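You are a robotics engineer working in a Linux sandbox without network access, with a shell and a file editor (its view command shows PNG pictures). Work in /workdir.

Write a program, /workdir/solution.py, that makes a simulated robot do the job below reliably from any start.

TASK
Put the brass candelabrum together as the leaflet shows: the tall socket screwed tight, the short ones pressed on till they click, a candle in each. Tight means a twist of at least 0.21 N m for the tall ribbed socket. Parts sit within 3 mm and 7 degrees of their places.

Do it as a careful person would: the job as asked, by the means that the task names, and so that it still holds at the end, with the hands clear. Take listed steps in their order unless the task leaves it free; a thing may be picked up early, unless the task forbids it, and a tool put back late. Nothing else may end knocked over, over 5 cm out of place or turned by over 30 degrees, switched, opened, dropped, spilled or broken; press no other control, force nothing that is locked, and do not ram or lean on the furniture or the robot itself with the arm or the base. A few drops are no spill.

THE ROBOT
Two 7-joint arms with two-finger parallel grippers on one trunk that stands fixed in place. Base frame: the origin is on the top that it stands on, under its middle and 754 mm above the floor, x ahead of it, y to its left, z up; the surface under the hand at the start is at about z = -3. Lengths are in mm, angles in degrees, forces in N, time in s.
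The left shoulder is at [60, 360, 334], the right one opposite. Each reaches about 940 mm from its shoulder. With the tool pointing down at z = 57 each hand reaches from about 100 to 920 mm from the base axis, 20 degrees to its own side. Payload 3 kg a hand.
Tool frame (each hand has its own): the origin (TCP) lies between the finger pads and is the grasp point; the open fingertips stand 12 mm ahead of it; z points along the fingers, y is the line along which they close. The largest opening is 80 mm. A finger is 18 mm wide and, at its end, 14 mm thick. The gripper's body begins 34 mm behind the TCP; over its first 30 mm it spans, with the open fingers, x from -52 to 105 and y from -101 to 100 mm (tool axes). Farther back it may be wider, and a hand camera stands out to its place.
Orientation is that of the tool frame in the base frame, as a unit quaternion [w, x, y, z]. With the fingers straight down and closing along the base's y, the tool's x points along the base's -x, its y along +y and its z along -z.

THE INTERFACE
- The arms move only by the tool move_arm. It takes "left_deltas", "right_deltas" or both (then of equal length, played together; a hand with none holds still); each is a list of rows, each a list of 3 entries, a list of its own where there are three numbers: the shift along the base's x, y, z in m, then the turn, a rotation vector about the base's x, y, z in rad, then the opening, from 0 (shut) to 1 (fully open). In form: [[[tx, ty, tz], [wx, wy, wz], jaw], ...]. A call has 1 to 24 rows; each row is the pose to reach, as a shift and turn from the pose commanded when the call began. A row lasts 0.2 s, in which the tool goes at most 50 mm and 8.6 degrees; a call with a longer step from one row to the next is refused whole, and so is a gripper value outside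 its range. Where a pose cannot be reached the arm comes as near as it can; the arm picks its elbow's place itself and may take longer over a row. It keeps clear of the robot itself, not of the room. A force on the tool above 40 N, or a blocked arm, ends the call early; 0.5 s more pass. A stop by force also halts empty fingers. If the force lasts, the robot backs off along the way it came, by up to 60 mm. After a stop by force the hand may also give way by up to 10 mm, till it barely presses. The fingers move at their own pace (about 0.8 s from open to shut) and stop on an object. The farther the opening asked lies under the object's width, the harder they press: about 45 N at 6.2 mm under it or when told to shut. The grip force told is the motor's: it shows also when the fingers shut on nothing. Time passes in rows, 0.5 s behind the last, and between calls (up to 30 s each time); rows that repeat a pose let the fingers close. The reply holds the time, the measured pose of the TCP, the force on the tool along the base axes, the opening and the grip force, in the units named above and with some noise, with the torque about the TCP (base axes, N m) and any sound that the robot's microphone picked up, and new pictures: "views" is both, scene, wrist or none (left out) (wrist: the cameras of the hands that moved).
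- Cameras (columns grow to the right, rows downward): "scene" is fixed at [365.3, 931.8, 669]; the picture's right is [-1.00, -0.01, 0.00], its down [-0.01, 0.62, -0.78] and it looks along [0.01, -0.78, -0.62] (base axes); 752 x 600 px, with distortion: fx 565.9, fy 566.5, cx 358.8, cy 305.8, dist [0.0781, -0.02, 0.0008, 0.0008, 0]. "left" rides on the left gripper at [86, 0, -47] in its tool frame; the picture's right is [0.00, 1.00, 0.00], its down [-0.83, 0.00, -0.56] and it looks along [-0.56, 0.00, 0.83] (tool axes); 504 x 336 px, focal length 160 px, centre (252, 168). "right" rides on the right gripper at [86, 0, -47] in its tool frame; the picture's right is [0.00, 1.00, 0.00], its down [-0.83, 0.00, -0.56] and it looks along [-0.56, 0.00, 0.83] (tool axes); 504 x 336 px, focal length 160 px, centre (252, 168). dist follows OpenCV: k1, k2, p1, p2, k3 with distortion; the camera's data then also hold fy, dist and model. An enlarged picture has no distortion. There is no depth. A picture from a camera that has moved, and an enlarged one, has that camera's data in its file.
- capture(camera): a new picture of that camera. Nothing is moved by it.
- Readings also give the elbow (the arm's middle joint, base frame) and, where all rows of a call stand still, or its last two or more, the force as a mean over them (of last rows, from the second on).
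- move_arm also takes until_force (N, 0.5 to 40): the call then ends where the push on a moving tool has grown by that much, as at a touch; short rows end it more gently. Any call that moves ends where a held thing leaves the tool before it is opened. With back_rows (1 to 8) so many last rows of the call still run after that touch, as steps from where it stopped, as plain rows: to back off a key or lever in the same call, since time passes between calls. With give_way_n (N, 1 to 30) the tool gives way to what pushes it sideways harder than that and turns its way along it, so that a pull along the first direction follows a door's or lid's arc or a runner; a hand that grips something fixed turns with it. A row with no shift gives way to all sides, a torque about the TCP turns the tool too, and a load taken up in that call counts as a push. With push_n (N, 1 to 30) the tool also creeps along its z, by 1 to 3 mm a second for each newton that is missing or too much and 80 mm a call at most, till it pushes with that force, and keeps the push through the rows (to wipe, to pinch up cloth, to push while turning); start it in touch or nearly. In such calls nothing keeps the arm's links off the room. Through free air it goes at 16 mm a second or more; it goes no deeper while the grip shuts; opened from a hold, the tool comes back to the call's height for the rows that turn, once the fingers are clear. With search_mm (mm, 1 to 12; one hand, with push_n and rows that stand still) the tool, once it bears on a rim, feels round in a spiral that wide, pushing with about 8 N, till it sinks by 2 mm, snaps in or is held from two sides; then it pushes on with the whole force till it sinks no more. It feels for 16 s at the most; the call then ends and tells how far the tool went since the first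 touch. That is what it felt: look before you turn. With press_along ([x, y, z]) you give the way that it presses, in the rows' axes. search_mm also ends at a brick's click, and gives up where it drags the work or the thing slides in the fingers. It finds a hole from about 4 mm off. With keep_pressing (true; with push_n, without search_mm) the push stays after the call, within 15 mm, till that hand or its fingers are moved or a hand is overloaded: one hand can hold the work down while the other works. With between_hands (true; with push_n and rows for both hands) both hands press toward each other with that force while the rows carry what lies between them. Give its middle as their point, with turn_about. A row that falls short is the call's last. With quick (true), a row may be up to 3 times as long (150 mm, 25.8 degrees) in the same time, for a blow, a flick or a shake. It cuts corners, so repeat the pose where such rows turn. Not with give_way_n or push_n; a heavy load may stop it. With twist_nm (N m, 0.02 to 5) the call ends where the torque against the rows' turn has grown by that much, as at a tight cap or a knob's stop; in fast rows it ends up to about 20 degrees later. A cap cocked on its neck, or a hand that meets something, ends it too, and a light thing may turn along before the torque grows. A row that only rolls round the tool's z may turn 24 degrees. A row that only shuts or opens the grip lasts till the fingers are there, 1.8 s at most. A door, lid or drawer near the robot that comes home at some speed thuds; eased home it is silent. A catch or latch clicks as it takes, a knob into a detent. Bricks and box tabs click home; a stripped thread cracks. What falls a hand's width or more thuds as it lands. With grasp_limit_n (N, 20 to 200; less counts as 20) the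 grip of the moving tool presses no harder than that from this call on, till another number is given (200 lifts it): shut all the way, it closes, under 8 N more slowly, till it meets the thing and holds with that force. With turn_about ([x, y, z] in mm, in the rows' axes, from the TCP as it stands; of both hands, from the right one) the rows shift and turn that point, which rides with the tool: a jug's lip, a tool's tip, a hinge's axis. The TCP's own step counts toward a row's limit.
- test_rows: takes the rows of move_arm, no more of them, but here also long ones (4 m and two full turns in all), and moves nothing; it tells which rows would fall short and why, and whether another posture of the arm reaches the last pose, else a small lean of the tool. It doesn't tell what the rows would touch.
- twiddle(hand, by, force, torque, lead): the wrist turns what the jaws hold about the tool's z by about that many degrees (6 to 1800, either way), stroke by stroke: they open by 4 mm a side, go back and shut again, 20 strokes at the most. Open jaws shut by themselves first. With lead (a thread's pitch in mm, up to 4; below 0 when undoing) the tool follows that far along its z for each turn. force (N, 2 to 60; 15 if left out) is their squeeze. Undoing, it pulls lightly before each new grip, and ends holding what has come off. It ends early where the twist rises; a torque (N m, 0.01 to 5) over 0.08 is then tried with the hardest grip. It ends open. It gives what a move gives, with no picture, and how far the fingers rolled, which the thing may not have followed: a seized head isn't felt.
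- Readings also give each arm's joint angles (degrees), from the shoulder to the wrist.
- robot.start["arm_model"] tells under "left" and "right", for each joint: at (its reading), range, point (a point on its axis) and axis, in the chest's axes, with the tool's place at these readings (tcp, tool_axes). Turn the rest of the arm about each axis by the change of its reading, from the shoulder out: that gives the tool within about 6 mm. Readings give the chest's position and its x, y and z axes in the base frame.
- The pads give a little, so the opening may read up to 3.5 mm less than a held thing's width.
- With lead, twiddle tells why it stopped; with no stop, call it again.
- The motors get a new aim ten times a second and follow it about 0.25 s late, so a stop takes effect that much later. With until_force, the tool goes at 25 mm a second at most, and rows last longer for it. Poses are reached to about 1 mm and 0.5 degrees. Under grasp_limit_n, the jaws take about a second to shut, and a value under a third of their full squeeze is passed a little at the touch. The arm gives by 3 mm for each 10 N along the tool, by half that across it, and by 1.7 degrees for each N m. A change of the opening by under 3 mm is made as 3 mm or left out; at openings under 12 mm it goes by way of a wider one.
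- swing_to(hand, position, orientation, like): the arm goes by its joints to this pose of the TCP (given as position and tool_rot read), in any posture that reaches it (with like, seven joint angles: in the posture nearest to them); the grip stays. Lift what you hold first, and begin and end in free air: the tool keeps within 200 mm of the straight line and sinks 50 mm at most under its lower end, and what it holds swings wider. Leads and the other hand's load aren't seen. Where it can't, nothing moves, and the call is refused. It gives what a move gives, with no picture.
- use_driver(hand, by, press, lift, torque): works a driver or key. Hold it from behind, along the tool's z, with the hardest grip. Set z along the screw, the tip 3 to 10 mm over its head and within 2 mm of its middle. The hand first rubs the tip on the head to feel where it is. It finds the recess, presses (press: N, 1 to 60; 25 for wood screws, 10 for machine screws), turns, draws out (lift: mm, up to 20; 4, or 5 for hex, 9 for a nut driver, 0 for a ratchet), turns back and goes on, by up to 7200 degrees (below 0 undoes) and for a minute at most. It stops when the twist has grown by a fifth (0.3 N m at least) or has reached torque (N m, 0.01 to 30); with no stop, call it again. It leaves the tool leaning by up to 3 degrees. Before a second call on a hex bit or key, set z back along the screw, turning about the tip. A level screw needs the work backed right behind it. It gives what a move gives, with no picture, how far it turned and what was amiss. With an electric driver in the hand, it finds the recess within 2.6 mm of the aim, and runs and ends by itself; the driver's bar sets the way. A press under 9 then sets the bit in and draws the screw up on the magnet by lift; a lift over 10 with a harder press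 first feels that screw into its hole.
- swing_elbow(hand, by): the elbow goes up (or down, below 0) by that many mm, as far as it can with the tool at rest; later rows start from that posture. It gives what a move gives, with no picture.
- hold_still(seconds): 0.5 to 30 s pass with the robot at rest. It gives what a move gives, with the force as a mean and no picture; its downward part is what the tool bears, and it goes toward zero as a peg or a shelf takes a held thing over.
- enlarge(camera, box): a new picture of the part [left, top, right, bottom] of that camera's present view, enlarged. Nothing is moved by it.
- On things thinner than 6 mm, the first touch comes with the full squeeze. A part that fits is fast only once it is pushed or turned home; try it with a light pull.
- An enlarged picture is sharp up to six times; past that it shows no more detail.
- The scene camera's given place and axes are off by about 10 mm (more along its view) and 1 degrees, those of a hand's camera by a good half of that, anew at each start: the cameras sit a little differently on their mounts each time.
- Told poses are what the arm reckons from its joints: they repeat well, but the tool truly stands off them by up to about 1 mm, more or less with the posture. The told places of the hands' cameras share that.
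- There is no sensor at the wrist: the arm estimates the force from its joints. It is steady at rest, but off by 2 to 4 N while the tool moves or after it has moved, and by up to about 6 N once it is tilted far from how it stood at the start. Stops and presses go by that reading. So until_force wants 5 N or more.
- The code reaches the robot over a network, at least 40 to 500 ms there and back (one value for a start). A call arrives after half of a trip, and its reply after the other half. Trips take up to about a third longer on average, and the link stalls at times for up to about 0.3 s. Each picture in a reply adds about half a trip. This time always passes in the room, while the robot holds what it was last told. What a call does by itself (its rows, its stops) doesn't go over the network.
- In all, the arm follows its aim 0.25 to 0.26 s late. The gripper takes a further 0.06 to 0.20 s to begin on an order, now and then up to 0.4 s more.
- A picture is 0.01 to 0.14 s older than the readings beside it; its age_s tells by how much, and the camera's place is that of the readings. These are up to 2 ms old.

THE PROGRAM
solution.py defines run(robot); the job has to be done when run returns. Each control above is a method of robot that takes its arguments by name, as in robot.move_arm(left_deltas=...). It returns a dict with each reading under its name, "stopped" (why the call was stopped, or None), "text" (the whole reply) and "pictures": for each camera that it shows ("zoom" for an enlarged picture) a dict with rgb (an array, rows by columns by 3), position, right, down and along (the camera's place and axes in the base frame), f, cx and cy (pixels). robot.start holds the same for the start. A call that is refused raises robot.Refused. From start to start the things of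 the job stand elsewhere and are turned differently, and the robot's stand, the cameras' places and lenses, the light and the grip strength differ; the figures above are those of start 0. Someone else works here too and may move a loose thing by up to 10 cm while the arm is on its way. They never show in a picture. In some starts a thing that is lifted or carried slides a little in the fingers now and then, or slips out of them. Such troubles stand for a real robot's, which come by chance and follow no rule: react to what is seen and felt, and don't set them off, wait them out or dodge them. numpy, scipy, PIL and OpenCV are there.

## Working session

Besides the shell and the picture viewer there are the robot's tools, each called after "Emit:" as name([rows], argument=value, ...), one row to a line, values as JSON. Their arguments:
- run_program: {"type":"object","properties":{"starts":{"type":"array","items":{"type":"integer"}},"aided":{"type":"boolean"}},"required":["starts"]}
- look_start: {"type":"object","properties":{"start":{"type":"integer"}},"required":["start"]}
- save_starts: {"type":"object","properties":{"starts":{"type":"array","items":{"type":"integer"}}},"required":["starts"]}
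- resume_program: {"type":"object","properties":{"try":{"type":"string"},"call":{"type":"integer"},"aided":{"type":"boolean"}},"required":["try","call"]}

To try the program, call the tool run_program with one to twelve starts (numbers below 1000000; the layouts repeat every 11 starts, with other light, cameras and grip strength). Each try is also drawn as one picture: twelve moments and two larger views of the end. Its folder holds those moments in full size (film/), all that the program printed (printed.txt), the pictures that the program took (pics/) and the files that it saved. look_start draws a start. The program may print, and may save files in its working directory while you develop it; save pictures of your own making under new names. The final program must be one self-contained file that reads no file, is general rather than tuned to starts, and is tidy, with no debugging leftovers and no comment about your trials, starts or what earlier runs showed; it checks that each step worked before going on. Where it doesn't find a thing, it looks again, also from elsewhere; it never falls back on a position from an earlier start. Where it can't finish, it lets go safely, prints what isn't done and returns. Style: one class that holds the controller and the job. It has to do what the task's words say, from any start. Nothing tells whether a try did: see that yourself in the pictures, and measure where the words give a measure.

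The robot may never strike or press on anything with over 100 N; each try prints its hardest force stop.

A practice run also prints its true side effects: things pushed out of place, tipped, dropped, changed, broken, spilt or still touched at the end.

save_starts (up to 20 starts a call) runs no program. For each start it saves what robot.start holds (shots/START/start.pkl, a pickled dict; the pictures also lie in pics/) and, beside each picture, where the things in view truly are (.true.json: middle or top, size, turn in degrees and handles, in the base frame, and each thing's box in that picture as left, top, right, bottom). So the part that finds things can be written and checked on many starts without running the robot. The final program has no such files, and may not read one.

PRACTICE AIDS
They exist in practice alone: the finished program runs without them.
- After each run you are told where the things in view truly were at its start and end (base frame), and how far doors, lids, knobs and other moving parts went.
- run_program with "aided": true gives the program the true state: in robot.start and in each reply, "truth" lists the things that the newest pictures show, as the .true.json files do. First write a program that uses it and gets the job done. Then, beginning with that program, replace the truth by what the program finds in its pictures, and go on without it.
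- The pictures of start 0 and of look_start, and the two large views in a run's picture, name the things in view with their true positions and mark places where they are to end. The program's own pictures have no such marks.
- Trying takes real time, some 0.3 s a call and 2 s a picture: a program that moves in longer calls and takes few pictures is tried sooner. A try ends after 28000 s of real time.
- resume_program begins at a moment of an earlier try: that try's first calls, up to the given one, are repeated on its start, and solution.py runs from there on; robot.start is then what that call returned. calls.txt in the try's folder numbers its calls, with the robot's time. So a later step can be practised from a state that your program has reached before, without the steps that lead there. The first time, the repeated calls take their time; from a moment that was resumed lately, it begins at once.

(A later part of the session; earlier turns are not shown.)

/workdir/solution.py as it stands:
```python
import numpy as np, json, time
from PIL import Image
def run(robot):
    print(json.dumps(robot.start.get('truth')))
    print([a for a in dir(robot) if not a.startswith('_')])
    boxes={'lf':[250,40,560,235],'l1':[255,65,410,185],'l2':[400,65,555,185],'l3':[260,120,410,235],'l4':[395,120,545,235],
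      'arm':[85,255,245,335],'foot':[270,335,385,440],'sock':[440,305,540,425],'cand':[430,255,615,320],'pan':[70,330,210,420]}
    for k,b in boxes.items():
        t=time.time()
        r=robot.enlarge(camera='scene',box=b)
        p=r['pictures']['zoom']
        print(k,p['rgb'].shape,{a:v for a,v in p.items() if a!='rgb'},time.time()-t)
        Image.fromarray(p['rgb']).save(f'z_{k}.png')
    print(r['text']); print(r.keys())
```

Emit:
run_program(starts=[6], aided=true)

```text
start 6: the program ran to its end; ended at 4 s after 10 calls; force stops 0; side effects: none; picture: runs/002_start6/film.png
truly, at the start (base frame, mm): candelabrum foot middle [230.0, 119.0, 83.0], turned -118.0 degrees; brass ball middle [261.0, 482.0, 20.0], turned -38.0 degrees; curved arm middle [397.0, 392.0, 20.0], turned -89.0 degrees; curved arm middle [335.0, 391.0, 20.0], turned -89.0 degrees; drip pan middle [267.0, 415.0, 10.0], turned -89.0 degrees; short candle middle [397.0, -74.0, 55.0], turned -89.0 degrees; drip pan middle [267.0, 340.0, 10.0], turned -89.0 degrees; short candle middle [398.0, -126.0, 55.0], turned -89.0 degrees; drip pan middle [197.0, 379.0, 10.0], turned -89.0 degrees; short candle middle [399.0, -178.0, 55.0], turned -89.0 degrees; drip pan middle [174.0, 292.0, 10.0], turned -154.0 degrees; short candle middle [399.0, -230.0, 55.0], turned -89.0 degrees; drip pan middle [207.0, -91.0, 10.0], turned -89.0 degrees; short candle middle [400.0, -282.0, 55.0], turned -89.0 degrees; tall ribbed socket middle [268.0, -110.0, 22.0], turned 121.0 degrees; short socket middle [330.0, -142.0, 20.0], turned -125.0 degrees
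truly, at the end (base frame, mm): candelabrum foot middle [230.0, 119.0, 83.0], turned -118.0 degrees; brass ball middle [261.0, 482.0, 20.0], turned -38.0 degrees; curved arm middle [397.0, 392.0, 20.0], turned -89.0 degrees; curved arm middle [335.0, 391.0, 20.0], turned -89.0 degrees; drip pan middle [267.0, 415.0, 10.0], turned -89.0 degrees; short candle middle [397.0, -74.0, 55.0], turned -89.0 degrees; drip pan middle [267.0, 340.0, 10.0], turned -89.0 degrees; short candle middle [398.0, -126.0, 55.0], turned -89.0 degrees; drip pan middle [197.0, 379.0, 10.0], turned -89.0 degrees; short candle middle [399.0, -178.0, 55.0], turned -89.0 degrees; drip pan middle [174.0, 292.0, 10.0], turned -154.0 degrees; short candle middle [399.0, -230.0, 55.0], turned -89.0 degrees; drip pan middle [207.0, -91.0, 10.0], turned -89.0 degrees; short candle middle [400.0, -282.0, 55.0], turned -89.0 degrees; tall ribbed socket middle [268.0, -110.0, 22.0], turned 121.0 degrees; short socket middle [330.0, -142.0, 20.0], turned -125.0 degrees
    ]), 'down': array([-0.942 , -0.0663, -0.3289]), 'along': array([ 0.3281,  0.0231, -0.9444]), 'f': 3427.3, 'cx': 503.5, 'cy': 1172.6, 'age_s': 0.058} 0.8164370059967041
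l2 (599, 752, 3) {'position': array([ -23.6,   43.2, 1077.5]), 'right': array([ 0.0702, -0.9975,  0.    ]), 'down': array([-0.942 , -0.0663, -0.3289]), 'along': array([ 0.3281,  0.0231, -0.9444]), 'f': 3443.7, 'cx': -199.5, 'cy': 1175.5, 'age_s': 0.077} 0.7652325630187988
l3 (599, 752, 3) {'position': array([ -23.6,   43.2, 1077.5]), 'right': array([ 0.0702, -0.9975,  0.    ]), 'down': array([-0.942 , -0.0663, -0.3289]), 'along': array([ 0.3281,  0.0231, -0.9444]), 'f': 3536.3, 'cx': 495.2, 'cy': 940.4, 'age_s': 0.096} 0.7666053771972656
l4 (599, 752, 3) {'position': array([ -23.6,   43.2, 1077.5]), 'right': array([ 0.0702, -0.9975,  0.    ]), 'down': array([-0.942 , -0.0663, -0.3289]), 'along': array([ 0.3281,  0.0231, -0.9444]), 'f': 3555.8, 'cx': -181.9, 'cy': 943.1, 'age_s': 0.105} 0.7648186683654785
arm (599, 752, 3) {'position': array([ -23.6,   43.2, 1077.5]), 'right': array([ 0.0702, -0.9975,  0.    ]), 'down': array([-0.942 , -0.0663, -0.3289]), 'along': array([ 0.3281,  0.0231, -0.9444]), 'f': 3364.6, 'cx': 1294.6, 'cy': 350.9, 'age_s': 0.077} 0.8840575218200684
foot (599, 752, 3) {'position': array([ -23.6,   43.2, 1077.5]), 'right': array([ 0.0702, -0.9975,  0.    ]), 'down': array([-0.942 , -0.0663, -0.3289]), 'along': array([ 0.3281,  0.0231, -0.9444]), 'f': 4038.3, 'cx': 555.0, 'cy': -166.9, 'age_s': 0.096} 0.8592433929443359
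sock (599, 752, 3) {'position': array([ -23.6,   43.2, 1077.5]), 'right': array([ 0.0702, -0.9975,  0.    ]), 'down': array([-0.942 , -0.0663, -0.3289]), 'along': array([ 0.3281,  0.0231, -0.9444]), 'f': 3532.5, 'cx': -278.8, 'cy': 4.0, 'age_s': 0.058} 0.8297603130340576
cand (599, 752, 3) {'position': array([ -23.6,   43.2, 1077.5]), 'right': array([ 0.0702, -0.9975,  0.    ]), 'down': array([-0.942 , -0.0663, -0.3289]), 'along': array([ 0.3281,  0.0231, -0.9444]), 'f': 2903.6, 'cx': -293.3, 'cy': 374.9, 'age_s': 0.106} 0.9289236068725586
pan (599, 752, 3) {'position': array([ -23.6,   43.2, 1077.5]), 'right': array([ 0.0702, -0.9975,  0.    ]), 'down': array([-0.942 , -0.0663, -0.3289]), 'along': array([ 0.3281,  0.0231, -0.9444]), 'f': 3851.3, 'cx': 1561.4, 'cy': -75.9, 'age_s': 0.068} 0.862513542175293
5.47 times; it has an f, cx and cy of its own
dict_keys(['stopped', 'text', '5.47 times; it has an f, cx and cy of its own', 'truth', 'pictures'])
```

```bash
cd /workdir; ls runs/002_start6 runs/002_start6/*/; cat > mont.py <<'E'
import sys
from PIL import Image
def mont(files,out,cols=2,scale=1.0):
    ims=[Image.open(f).convert('RGB') if isinstance(f,str) else Image.fromarray(f) for f in files]
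    ims=[i.resize((int(i.width*scale),int(i.height*scale)),Image.LANCZOS) for i in ims]
    w=max(i.width for i in ims);h=max(i.height for i in ims)
    rows=(len(ims)+cols-1)//cols
    W=Image.new('RGB',(w*cols,h*rows))
    for k,i in enumerate(ims): W.paste(i,(w*(k%cols),h*(k//cols)))
    W.save(out)
if __name__=='__main__':
    mont(sys.argv[4:],sys.argv[1],int(sys.argv[2]),float(sys.argv[3]))
E
cd runs/002_start6; python3 ../../mont.py ../../v/a.png 2 1 z_l1.png z_l2.png z_l3.png z_l4.png;  python3 ../../mont.py ../../v/b.png 2 1 z_arm.png z_foot.png z_sock.png z_pan.png
```

```text
runs/002_start6:
calls.txt
film
film.png
pics
printed.txt
solution.py
z_arm.png
z_cand.png
z_foot.png
z_l1.png
z_l2.png
z_l3.png
z_l4.png
z_lf.png
z_pan.png
z_sock.png

runs/002_start6/film/:
00_0s.png
01_0s.png
02_0s.png
03_0s.png
04_0s.png
05_0s.png
06_4s.png
07_4s.png
08_4s.png
09_4s.png
10_4s.png
11_4s.png

runs/002_start6/pics/:
000_left.json
000_left.png
000_right.json
000_right.png
000_scene.json
000_scene.png
001_zoom.json
001_zoom.png
002_zoom.json
002_zoom.png
003_zoom.json
003_zoom.png
004_zoom.json
004_zoom.png
005_zoom.json
005_zoom.png
006_zoom.json
006_zoom.png
007_zoom.json
007_zoom.png
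008_zoom.json
008_zoom.png
009_zoom.json
009_zoom.png
010_zoom.json
010_zoom.png
```

View /workdir/v/a.png

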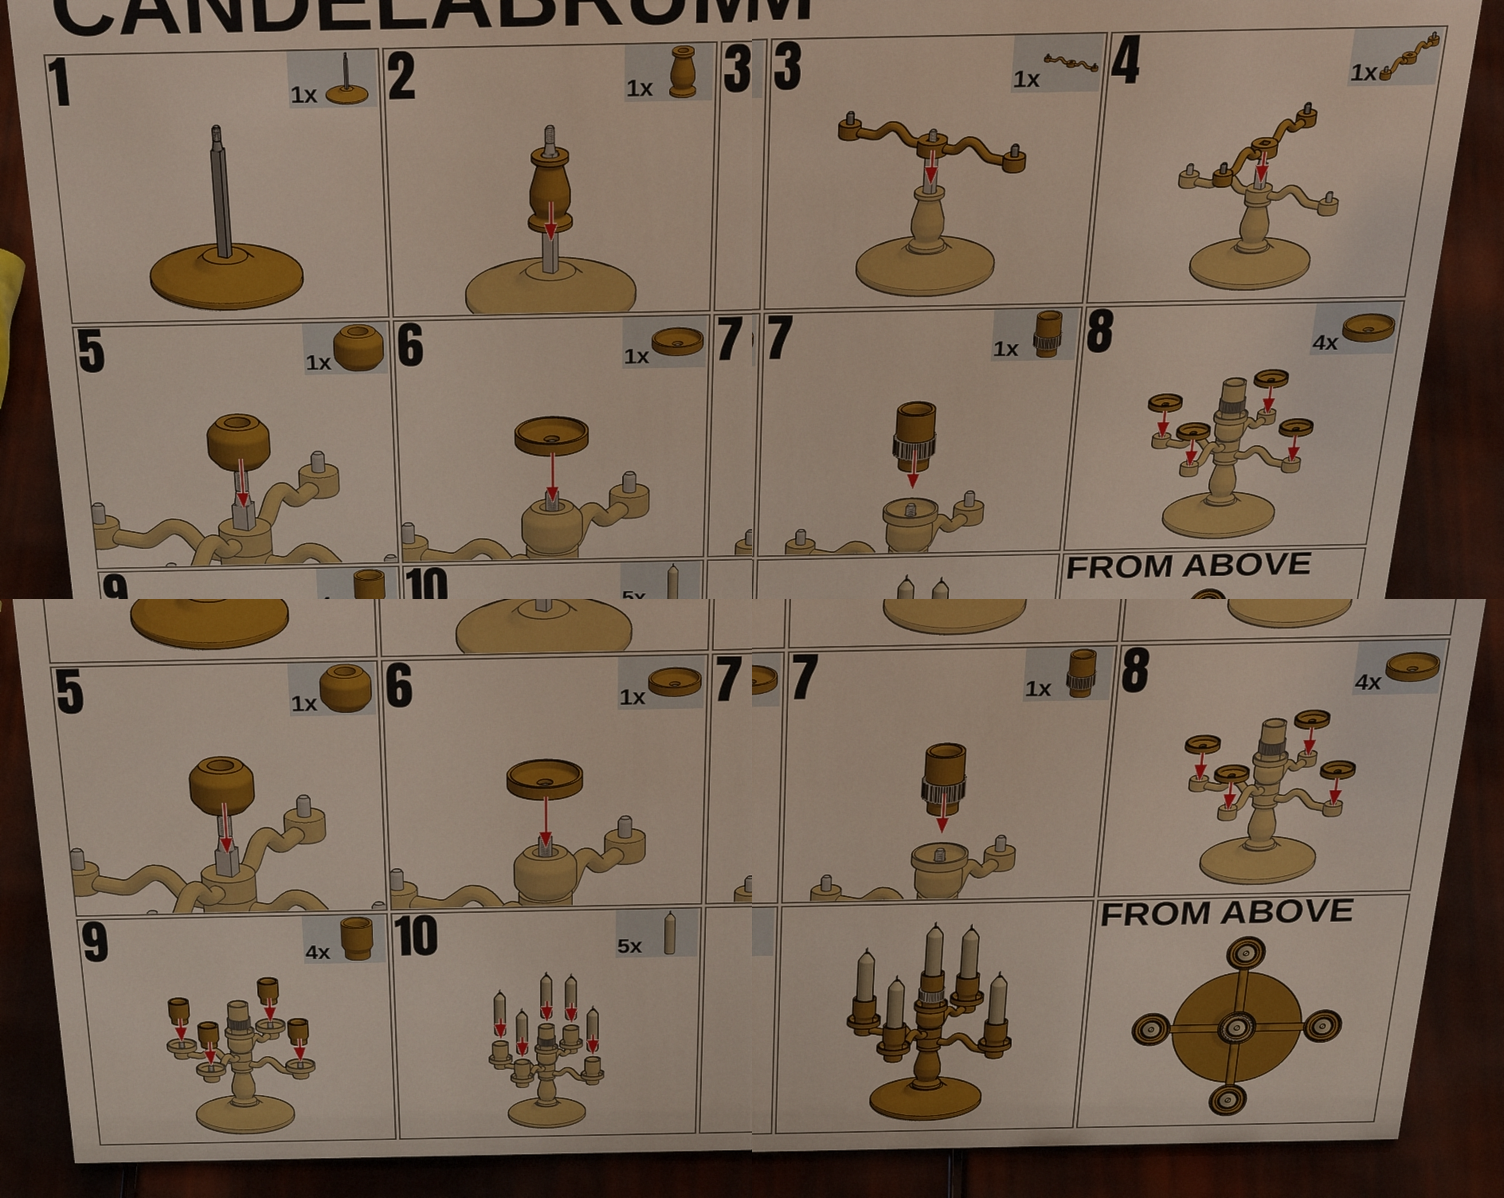

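View /workdir/v/b.png

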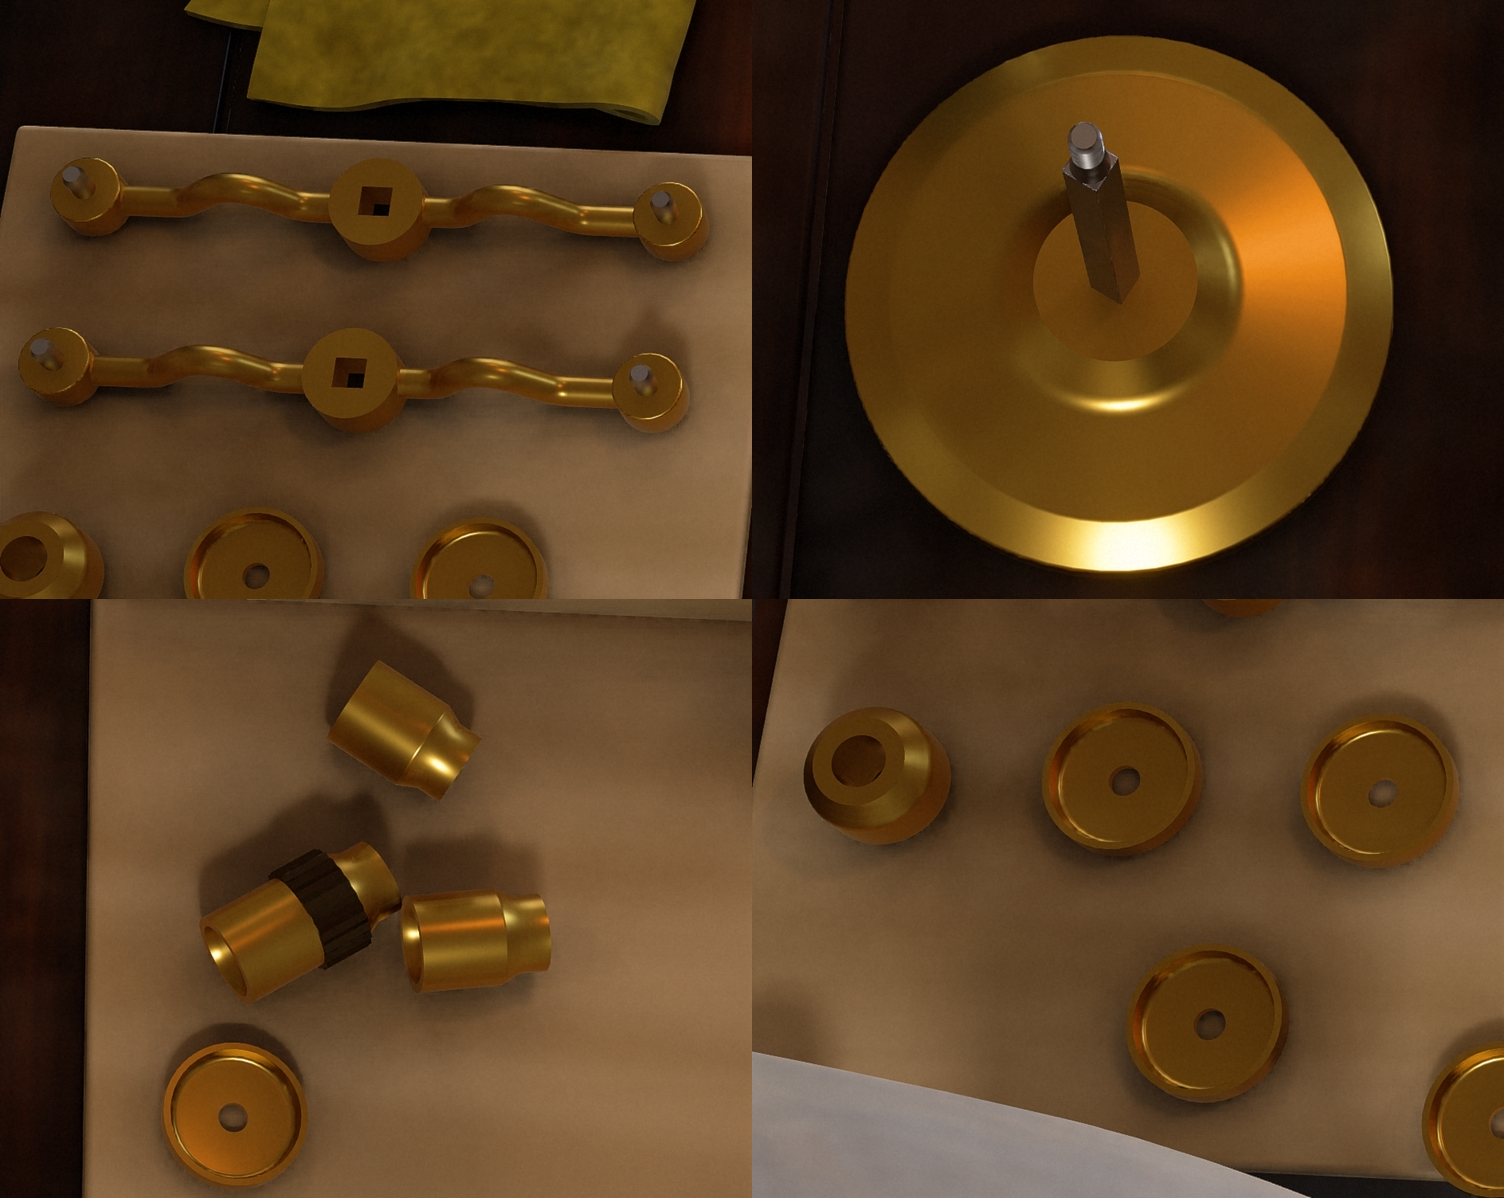

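```bash
cd /workdir; df -h . | tail -1; head -c 1500 runs/002_start6/printed.txt | tail -c 300; sed -n 2p runs/002_start6/printed.txt; head -3 runs/002_start6/calls.txt
mkdir -p dev; cat > dev/x.py <<'E'
import numpy as np, json, time, pickle, os
from scipy.spatial.transform import Rotation as Rot
def q2R(q): return Rot.from_quat([q[1],q[2],q[3],q[0]]).as_matrix()
def R2q(R):
    x,y,z,w=Rot.from_matrix(R).as_quat(); return [w,x,y,z]
def rz(a): return Rot.from_euler('z',a,degrees=True).as_matrix()
def ry(a): return Rot.from_euler('y',a,degrees=True).as_matrix()
def rx(a): return Rot.from_euler('x',a,degrees=True).as_matrix()
DOWN=np.diag([-1.,1,-1])
class X:
    def __init__(s,robot):
        s.r=robot; s.last=dict(robot.start); s.log=[]; s.pics=[]
        s.cmd={h:s.pose(h) for h in('left','right')}
        s.jaw={h:(1.0 if robot.start[h+'_grasp_force']<3 and robot.start[h+'_opening']>78 else 0.0 if robot.start[h+'_grasp_force']>=3 else robot.start[h+'_opening']/80) for h in('left','right')}
    def pose(s,h): return np.array(s.last[h+'_position']),q2R(s.last[h+'_tool_rot'])
    def call(s,name,**k):
        t=time.time(); r=getattr(s.r,name)(**k); s.last.update(r)
        s.log.append((name,k,{a:b for a,b in r.items() if a!='pictures'},time.time()-t)); return r
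    def move(s,h,p=None,R=None,jaw=None,step=40,turn=8,hold=0,say=False,**k):
        p0,R0=s.cmd[h]
        p=p0 if p is None else np.array(p,float); R=R0 if R is None else R
        if jaw is not None: s.jaw[h]=jaw
        w=Rot.from_matrix(R@R0.T).as_rotvec(); d=p-p0
        n=max(1,int(np.ceil(max(np.linalg.norm(d)/step,np.degrees(np.linalg.norm(w))/turn))))
        i=0
        while i<n:
            m=min(n-i,24-hold)
            rows=[[list(d*j/n/1000),list(w*j/n),s.jaw[h]] for j in range(1,m+1)]
            i+=m
            if i==n: rows+=[rows[-1]]*hold
            r=s.call('move_arm',**{h+'_deltas':rows},**k)
            if say: print(r['text'])
            if r['stopped']:
                print('STOP',r['stopped']); s.cmd[h]=s.pose(h); return r
        s.cmd[h]=(p,R)
        if 'push_n' in k: s.cmd[h]=s.pose(h)
        return r
    def st(s,h,tag=''):
        p,R=s.pose(h); c,Rc=s.cmd[h]
        print(tag,len(s.log),'t%.1f'%s.last['time_s'],p,'err',(p-c).round(2),np.degrees(Rot.from_matrix(R@Rc.T).as_rotvec()).round(2),'F',s.last[h+'_force'],'T',s.last[h+'_ft_torque'],'o',s.last[h+'_opening'],s.last[h+'_grasp_force'],'q',s.last[h+'_joint angles'],'rt%.1f'%s.log[-1][3])
    def snap(s,h,tag='',at=None,zoom=1):
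        if at is None: r=s.call('capture',camera=h); pic=r['pictures'][h]
        else:
            p,R=s.pose(h); C=np.array([[0,1,0],[-.8264,0,-.563],[-.563,0,.8264]])
            v=C@(R.T@(np.array(at)-p)-[86,0,-47]); u=252+160.3*v[0]/v[2]; w=168+160.3*v[1]/v[2]
            a,b=252/zoom,168/zoom
            u=np.clip(u,a,504-a); w=np.clip(w,b,336-b)
            r=s.call('enlarge',camera=h,box=[int(round(x)) for x in(u-a,w-b,u+a,w+b)]); pic=r['pictures']['zoom']
        pic=dict(pic,tag=tag,hand=h,truth=r.get('truth'),call=len(s.log))
        if h!='scene': pic.update(pose=s.pose(h),q=s.last[h+'_joint angles'],opening=s.last[h+'_opening'])
        s.pics.append(pic); return pic
    def save(s): pickle.dump(dict(log=s.log,pics=s.pics,start=s.r.start),open('data.pkl','wb'))
E
cat dev/x.py > solution.py; cat >> solution.py <<'E'
def run(robot):
    x=X(robot); print(os.getcwd(),os.cpu_count())
    try:
        h='left'
        x.move(h,[400,330,343],DOWN); x.st(h); x.snap(h)
        x.move(h,[330,390,250],DOWN@ry(34)); x.st(h); x.snap(h)
        x.move(h,hold=3); x.st(h)
        x.snap(h,at=[270,400,10],zoom=2)
        x.move(h,[330,390,250],DOWN); x.st(h)
        x.move(h,[335,391,60],rz(90)@DOWN); x.st(h); x.snap(h); x.snap(h,'hub',[335,391,20],4); x.snap(h,'hub',[335,391,20],6)
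        x.move(h,[335.3,391,60]); x.st(h)
        x.move(h,[335.6,391,60]); x.st(h)
        x.move(h,[335.6,391.3,60]); x.st(h)
        x.move(h,[335,391,250]); x.st(h)
        x.move(h,[230,119,250],rz(-28)@DOWN); x.st(h)
        x.move(h,[230,119,205]); x.st(h); x.snap(h); x.snap(h,'stem',[230,119,160],6)
        x.move(h,R=rz(-73)@DOWN); x.st(h); x.snap(h); x.snap(h,'stem',[230,119,160],6)
        x.move(h,R=rz(-118)@DOWN); x.st(h); x.snap(h); x.snap(h,'stem',[230,119,160],6)
        x.move(h,R=rz(-163)@DOWN); x.st(h); x.snap(h); x.snap(h,'stem',[230,119,160],6)
        x.snap('scene')
        print(x.last['text'])
        print(x.call('test_rows',left_deltas=[[[-.1,-.1,0],[0,0,0],1],[[-.15,-.1,0],[0,0,0],1],[[-.2,-.1,0],[0,0,0],1],[[-.25,-.1,0],[0,0,0],1]]))
        print(x.call('test_rows',right_deltas=[[[-.3,0,-.3],[0,0,0],1],[[-.4,0,-.3],[0,0,0],1],[[-.5,0,-.3],[0,0,0],1]]))
        x.move(h,[230,119,250],say=True)
    finally: x.save()
E
```

```text
/dev/vda        252G  1.5G   80G   2% /
"tilt": 0, "foot_top_z": [5.0, 14.0]}, {"name": "short candle", "centre": [399.0, -178.0, 55.0], "size": [21.0, 21.0, 100.0], "yaw": -89.0, "tilt": 0, "foot_top_z": [5.0, 105.0]}, {"name": "drip pan", "centre": [174.0, 292.0, 10.0], "size": [44.0, 44.0, 9.0], "yaw": -154.0, "tilt": 0, "foot_top_z": ['Refused', 'start']
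1 0.1 s enlarge
2 0.5 s enlarge
3 0.9 s enlarge
```

Emit:
run_program(starts=[6], aided=true)

```text
start 6: the program ran to its end; ended at 28 s after 32 calls; force stops 0; side effects: none; picture: runs/003_start6/film.png
truly, at the start (base frame, mm): candelabrum foot middle [230.0, 119.0, 83.0], turned -118.0 degrees; brass ball middle [261.0, 482.0, 20.0], turned -38.0 degrees; curved arm middle [397.0, 392.0, 20.0], turned -89.0 degrees; curved arm middle [335.0, 391.0, 20.0], turned -89.0 degrees; drip pan middle [267.0, 415.0, 10.0], turned -89.0 degrees; short candle middle [397.0, -74.0, 55.0], turned -89.0 degrees; drip pan middle [267.0, 340.0, 10.0], turned -89.0 degrees; short candle middle [398.0, -126.0, 55.0], turned -89.0 degrees; drip pan middle [197.0, 379.0, 10.0], turned -89.0 degrees; short candle middle [399.0, -178.0, 55.0], turned -89.0 degrees; drip pan middle [174.0, 292.0, 10.0], turned -154.0 degrees; short candle middle [399.0, -230.0, 55.0], turned -89.0 degrees; drip pan middle [207.0, -91.0, 10.0], turned -89.0 degrees; short candle middle [400.0, -282.0, 55.0], turned -89.0 degrees; tall ribbed socket middle [268.0, -110.0, 22.0], turned 121.0 degrees; short socket middle [330.0, -142.0, 20.0], turned -125.0 degrees
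truly, at the end (base frame, mm): candelabrum foot middle [230.0, 119.0, 83.0], turned -118.0 degrees; tall column middle [125.0, 484.0, 30.0], turned 107.0 degrees; brass ball middle [261.0, 482.0, 20.0], turned -38.0 degrees; curved arm middle [397.0, 392.0, 20.0], turned -89.0 degrees; curved arm middle [335.0, 391.0, 20.0], turned -89.0 degrees; drip pan middle [267.0, 415.0, 10.0], turned -89.0 degrees; short candle middle [397.0, -74.0, 55.0], turned -89.0 degrees; drip pan middle [267.0, 340.0, 10.0], turned -89.0 degrees; short candle middle [398.0, -126.0, 55.0], turned -89.0 degrees; drip pan middle [197.0, 379.0, 10.0], turned -89.0 degrees; short candle middle [399.0, -178.0, 55.0], turned -89.0 degrees; drip pan middle [174.0, 292.0, 10.0], turned -154.0 degrees; short candle middle [399.0, -230.0, 55.0], turned -89.0 degrees; drip pan middle [207.0, -91.0, 10.0], turned -89.0 degrees; short candle middle [400.0, -282.0, 55.0], turned -89.0 degrees; tall ribbed socket middle [268.0, -110.0, 22.0], turned 121.0 degrees
: [224.0, 32.0, 30.0], 'yaw': -89.0, 'tilt': 0, 'foot_top_z': [5.0, 35.0]}, {'name': 'curved arm', 'centre': [335.0, 391.0, 20.0], 'size': [224.0, 32.0, 30.0], 'yaw': -89.0, 'tilt': 0, 'foot_top_z': [5.0, 35.0]}, {'name': 'drip pan', 'centre': [267.0, 415.0, 10.0], 'size': [44.0, 44.0, 9.0], 'yaw': -89.0, 'tilt': 0, 'foot_top_z': [5.0, 14.0]}, {'name': 'short candle', 'centre': [397.0, -74.0, 55.0], 'size': [21.0, 21.0, 100.0], 'yaw': -89.0, 'tilt': 0, 'foot_top_z': [5.0, 105.0]}, {'name': 'drip pan', 'centre': [267.0, 340.0, 10.0], 'size': [44.0, 44.0, 9.0], 'yaw': -89.0, 'tilt': 0, 'foot_top_z': [5.0, 14.0]}, {'name': 'short candle', 'centre': [398.0, -126.0, 55.0], 'size': [21.0, 21.0, 100.0], 'yaw': -89.0, 'tilt': 0, 'foot_top_z': [5.0, 105.0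]}, {'name': 'drip pan', 'centre': [197.0, 379.0, 10.0], 'size': [44.0, 44.0, 9.0], 'yaw': -89.0, 'tilt': 0, 'foot_top_z': [5.0, 14.0]}, {'name': 'short candle', 'centre': [399.0, -178.0, 55.0], 'size': [21.0, 21.0, 100.0], 'yaw': -89.0, 'tilt': 0, 'foot_top_z': [5.0, 105.0]}, {'name': 'drip pan', 'centre': [174.0, 292.0, 10.0], 'size': [44.0, 44.0, 9.0], 'yaw': -154.0, 'tilt': 0, 'foot_top_z': [5.0, 14.0]}, {'name': 'short candle', 'centre': [399.0, -230.0, 55.0], 'size': [21.0, 21.0, 100.0], 'yaw': -89.0, 'tilt': 0, 'foot_top_z': [5.0, 105.0]}, {'name': 'drip pan', 'centre': [207.0, -91.0, 10.0], 'size': [44.0, 44.0, 9.0], 'yaw': -89.0, 'tilt': 0, 'foot_top_z': [5.0, 14.0]}, {'name': 'short candle', 'centre': [400.0, -282.0, 55.0], 'size': [21.0, 21.0, 100.0], 'yaw': -89.0, 'tilt': 0, 'foot_top_z': [5.0, 105.0]}, {'name': 'tall ribbed socket', 'centre': [268.0, -110.0, 22.0], 'size': [33.0, 33.0, 56.0], 'yaw': 121.0, 'tilt': 90, 'foot_top_z': [5.0, 38.0]}], 'pictures': {}}
time_s: 27.6
left_position: [230.0, 118.8, 250.7]
left_tool_rot: [0.001, 0.989, 0.146, 0.0]
left_force: [-0.2, 0.2, -0.5]
left_ft_torque: [-0.06, -0.11, -0.22]
left_opening: 80.0
left_grasp_force: 0.0
left_joint angles: [20.5, -49.9, 38.0, 167.2, 32.9, 60.3, -133.7]
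left_elbow: [-144.9, 382.2, 586.9]
right_position: [623.7, -284.5, 283.4]
right_tool_rot: [-0.001, -0.001, 1.0, 0.0]
right_force: [-1.3, 3.1, -0.1]
right_ft_torque: [-0.22, -0.21, 0.01]
right_opening: 80.0
right_grasp_force: 0.1
right_joint angles: [4.8, 6.4, 3.0, 117.9, -0.4, 55.7, 7.8]
right_elbow: [175.7, -345.9, 639.0]
left joints allow a turn about the tool's z of: [150.0, -280.0]
chest position: [0.0, 0.0, 334.0]
chest axes: [[1.0, 0.0, 0.0], [0.0, 1.0, 0.0], [0.0, 0.0, 1.0]]
```

```bash
cd /workdir; cut -c1-330 runs/003_start6/printed.txt | head -19; grep -o "'text': [^{]*" runs/003_start6/printed.txt | cut -c1-900; python3 -c "
import pickle,mont
d=pickle.load(open('runs/003_start6/data.pkl','rb'))
print([(p['rgb'].shape,p['f']) for p in d['pics']]); print([(l[0],round(l[3],1)) for l in d['log']])
mont.mont([p['rgb'] for p in d['pics'][:12]],'v/a.png',3)
"
```

```text
/workdir/runs/003_start6 2
 1 t1.7 [399.7 329.7 343.1] err [-0.3 -0.3  0.1] [ 0.   -0.11  0.11] F [0.7, 1.2, 0.2] T [-0.17, -0.1, -0.35] o 80.0 0.1 q [4.6, -38.3, 0.4, 152.6, 0.3, 65.5, 4.9] rt1.1
 3 t3.5 [330.2 389.4 249.5] err [ 0.2 -0.6 -0.5] [-0.08 -0.03  0.14] F [1.7, -1.9, 0.5] T [0.15, 0.13, -0.5] o 80.0 0.0 q [0.8, -20.0, -5.2, 150.8, -3.7, 83.2, -2.0] rt1.0
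 5 t5.1 [330.1 389.7 249.6] err [ 0.1 -0.3 -0.4] [ 0.03 -0.06  0.11] F [1.7, -1.5, 0.5] T [0.1, 0.07, -0.51] o 80.0 0.1 q [0.8, -20.2, -5.2, 150.9, -3.8, 83.1, -1.9] rt0.9
 7 t6.8 [330.  389.9 249.5] err [ 0.  -0.1 -0.5] [-0.23 -0.23  0.  ] F [0.5, 0.2, -0.1] T [-0.11, 0.06, -0.31] o 80.0 0.0 q [-1.2, -48.3, -6.2, 172.6, -5.4, 55.4, -2.3] rt1.0
 8 t10.4 [335.2 390.8  60. ] err [ 0.2 -0.2  0. ] [-0.   -0.16  0.  ] F [0.1, -0.3, 2.1] T [-0.15, -0.04, -0.35] o 80.0 0.1 q [-85.0, -32.8, 104.0, 167.8, 84.8, 31.8, 27.7] rt2.1
 12 t11.7 [335.2 390.7  59.9] err [-0.1 -0.3 -0.1] [-0.   -0.16 -0.16] F [0.1, -0.2, 1.8] T [-0.17, -0.1, -0.41] o 80.0 0.2 q [-85.0, -32.9, 104.0, 167.8, 84.7, 31.9, 27.7] rt0.5
 13 t12.5 [335.2 390.7  59.9] err [-0.4 -0.3 -0.1] [-0.   -0.16 -0.16] F [0.1, -0.1, 1.9] T [-0.19, -0.12, -0.4] o 80.0 0.0 q [-85.0, -32.9, 104.0, 167.8, 84.7, 31.9, 27.7] rt0.5
 14 t13.3 [335.2 390.7  59.9] err [-0.4 -0.6 -0.1] [-0.   -0.16 -0.16] F [0.1, -0.1, 1.8] T [-0.21, -0.08, -0.38] o 80.0 0.1 q [-85.0, -32.9, 104.0, 167.8, 84.7, 31.9, 27.7] rt0.5
 15 t14.9 [334.1 390.3 249.7] err [-0.9 -0.7 -0.3] [-0.   -0.16 -0.16] F [0.1, 0.8, -1.1] T [-0.25, 0.2, -0.41] o 80.0 0.1 q [-52.4, -65.3, 50.0, 168.4, 46.8, 72.9, 46.7] rt1.0
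 16 t18.5 [229.7 118.9 249.1] err [-0.3 -0.1 -0.9] [-0.06 -0.22 -0.13] F [1.0, 0.2, -1.0] T [-0.03, 0.21, -0.2] o 80.0 0.0 q [3.0, -64.6, 54.6, 165.1, 50.1, 73.6, -12.5] rt2.2
 17 t19.5 [229.9 118.3 204.5] err [-0.1 -0.7 -0.5] [-0.03 -0.11 -0.13] F [0.3, 1.4, 0.3] T [-0.2, 0.17, -0.24] o 80.0 0.1 q [2.1, -60.4, 62.6, 167.7, 57.2, 66.4, -14.2] rt0.9
 20 t21.7 [230.3 118.9 204.9] err [ 0.3 -0.1 -0.1] [-0.18  0.14 -0.17] F [-0.5, 0.7, 1.2] T [-0.17, -0.02, -0.26] o 80.0 0.0 q [7.1, -53.3, 57.1, 168.6, 51.2, 60.2, -55.0] rt1.2
 23 t23.8 [230.4 118.8 205.3] err [ 0.4 -0.2  0.3] [-0.26 -0.02 -0.51] F [0.7, -0.3, 0.9] T [-0.19, 0.14, -0.26] o 80.0 0.1 q [13.7, -47.3, 50.1, 169.6, 44.1, 54.3, -95.1] rt1.2
 26 t25.9 [230.3 118.8 205.1] err [ 0.3 -0.2  0.1] [-0.02  0.11 -0.32] F [0.0, -0.5, 0.1] T [0.07, 0.11, -0.25] o 80.0 0.0 q [20.6, -42.5, 42.1, 170.4, 36.4, 50.0, -134.4] rt1.1
taken
{'stopped': None, 'text': "left hand would fall short: row 3, 4 (row 3: the arm would meet the robot's body; short by 6.0 mm and 0.0 degrees; no clear posture reaches the last pose from here)", 'left hand would fall short': "row 3, 4 (row 3: the arm would meet the robot's body; short by 6.0 mm and 0.0 degrees; no clear posture r
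{'stopped': None, 'text': "right hand would fall short: row 2, 3 (row 2: the arm would meet the robot's body; short by 28.0 mm and 0.0 degrees; no clear posture reaches the last pose from here)", 'right hand would fall short': "row 2, 3 (row 2: the arm would meet the robot's body; short by 28.0 mm and 0.0 degrees; no clear postu
time_s: 27.6
'text': "left hand would fall short: row 3, 4 (row 3: the arm would meet the robot's body; short by 6.0 mm and 0.0 degrees; no clear posture reaches the last pose from here)", 'left hand would fall short': "row 3, 4 (row 3: the arm would meet the robot's body; short by 6.0 mm and 0.0 degrees; no clear posture reaches the last pose from here)", 'truth': [
'text': "right hand would fall short: row 2, 3 (row 2: the arm would meet the robot's body; short by 28.0 mm and 0.0 degrees; no clear posture reaches the last pose from here)", 'right hand would fall short': "row 2, 3 (row 2: the arm would meet the robot's body; short by 28.0 mm and 0.0 degrees; no clear posture reaches the last pose from here)", 'truth': [
[((336, 504, 3), 160.3), ((336, 504, 3), 160.3), ((336, 504, 3), 320.6), ((336, 504, 3), 160.3), ((336, 504, 3), 641.3), ((336, 504, 3), 961.9), ((336, 504, 3), 160.3), ((336, 504, 3), 961.9), ((336, 504, 3), 160.3), ((336, 504, 3), 961.9), ((336, 504, 3), 160.3), ((336, 504, 3), 961.9), ((336, 504, 3), 160.3), ((336, 504, 3), 961.9), ((600, 752, 3), 704.3)]
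[('move_arm', 1.1), ('capture', 0.4), ('move_arm', 1.0), ('capture', 0.4), ('move_arm', 0.9), ('enlarge', 0.6), ('move_arm', 1.0), ('move_arm', 2.1), ('capture', 0.6), ('enlarge', 0.3), ('enlarge', 0.3), ('move_arm', 0.5), ('move_arm', 0.5), ('move_arm', 0.5), ('move_arm', 1.0), ('move_arm', 2.2), ('move_arm', 0.9), ('capture', 0.4), ('enlarge', 0.3), ('move_arm', 1.2), ('capture', 0.4), ('enlarge', 0.3), ('move_arm', 1.2), ('capture', 0.7), ('enlarge', 0.3), ('move_arm', 1.1), ('capture', 0.4), ('enlarge', 0.3), ('capture', 0.7), ('test_rows', 0.2), ('test_rows', 0.3), ('move_arm', 0.6)]
```

View /workdir/v/a.png

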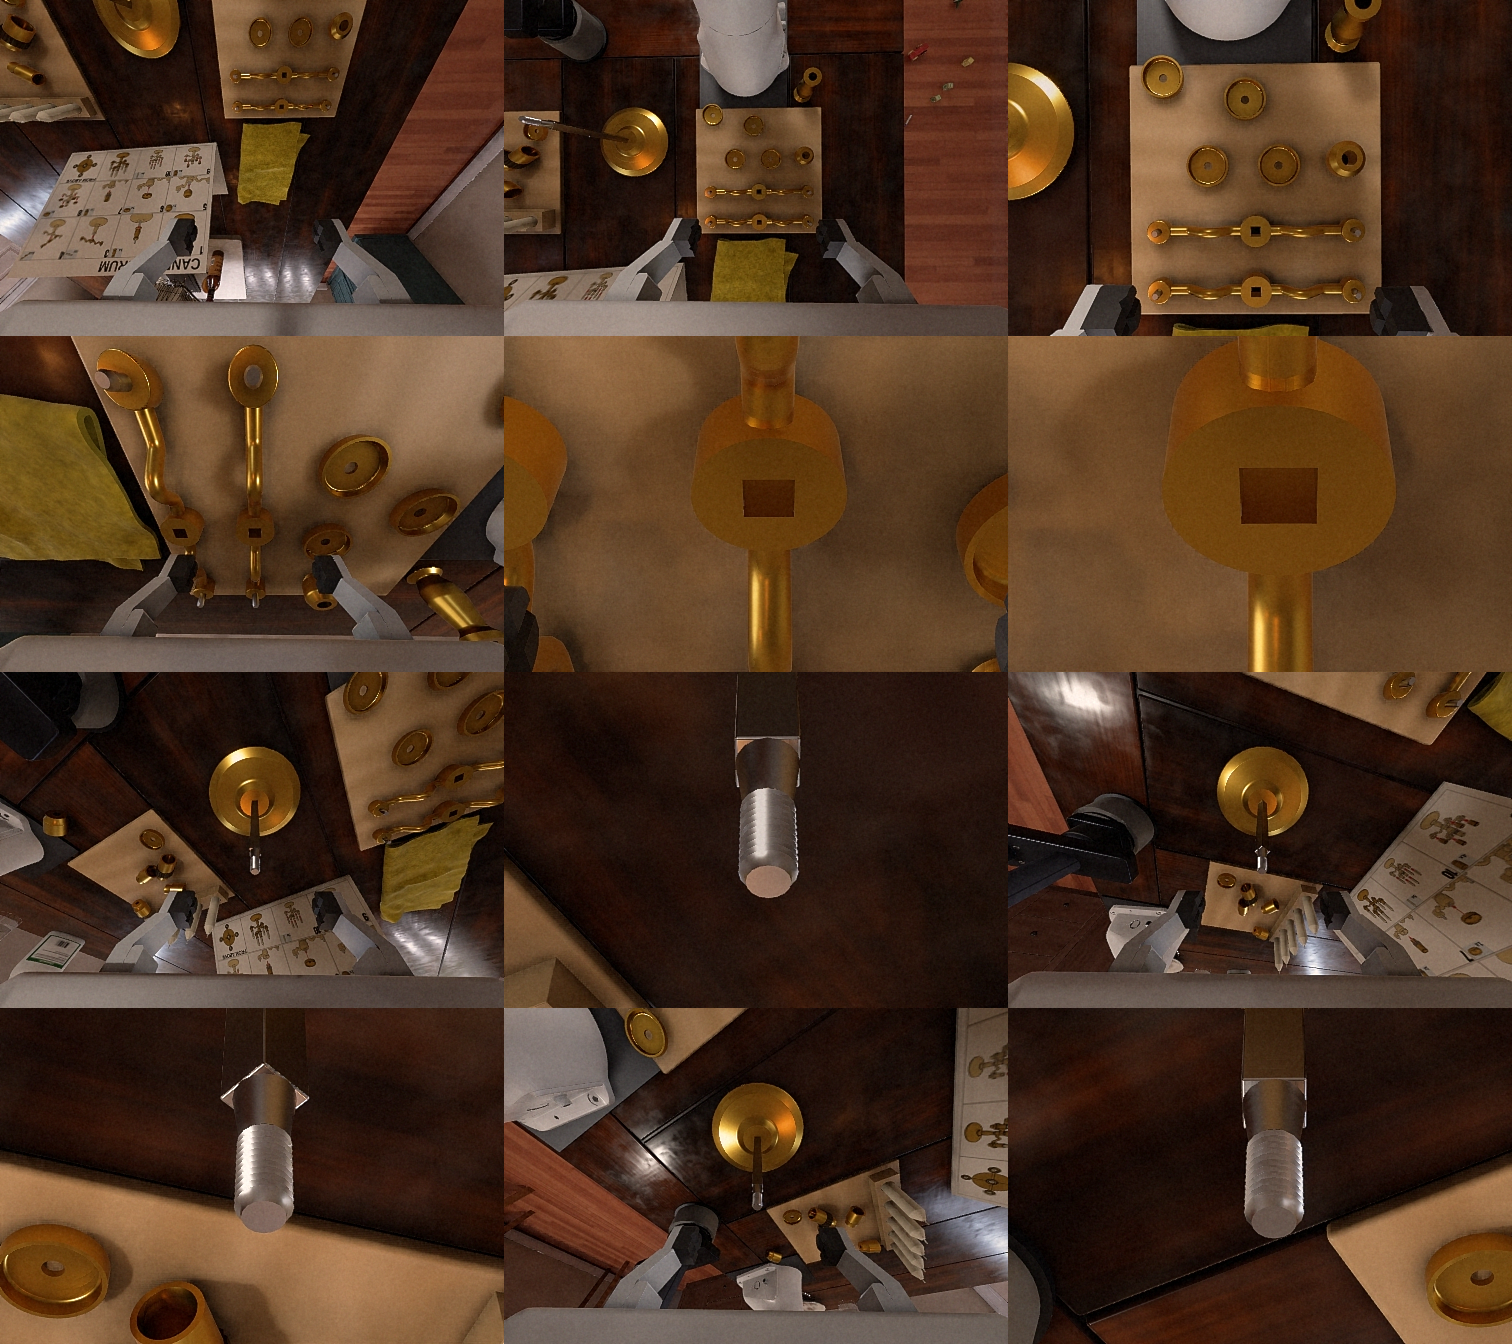

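```bash
cd /workdir; cat >> dev/x.py <<'E'
    def mosaic(s,h,tag=''):
        tiles=[];tr=[]
        for j in range(2):
            row=[]
            for i in range(3):
                r=s.call('enlarge',camera=h,box=[168*i,112*j,168*i+168,112*j+112]); row.append(r['pictures']['zoom']); tr+=r.get('truth') or []
            tiles.append(row)
        pic=dict(tiles[0][0],rgb=np.vstack([np.hstack([t['rgb'] for t in row]) for row in tiles]),tag=tag,hand=h,truth=tr,pose=s.pose(h),q=s.last[h+'_joint angles'],opening=s.last[h+'_opening'],
           tiles=[{k:v for k,v in t.items() if k!='rgb'} for row in tiles for t in row])
        s.pics.append(pic); return pic
E
cat dev/x.py > solution.py; cat >> solution.py <<'E'
def run(robot):
    x=X(robot); t0=time.time()
    try:
        for h,m in(('left',1),('right',-1)):
            p=x.cmd[h][0].copy(); p[2]=400; x.move(h,p)
            x.move(h,[430,660*m,400],rz(40*m)@DOWN)
        x.snap('scene')
        for h,m in(('left',1),('right',-1)):
            for p,yaw,tilt in(((330,540,320),-80,12),((400,280,330),-170,0),((420,330,320),-10,34),((330,130,330),45,18)):
                x.move(h,[p[0],p[1]*m,p[2]],rz(yaw*m)@DOWN@ry(tilt),hold=2); x.mosaic(h,'survey')
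            x.move(h,[430,660*m,400],rz(40*m)@DOWN)
        print(t0,time.time())
    finally: x.save()
E
```

```text
(no output)
```

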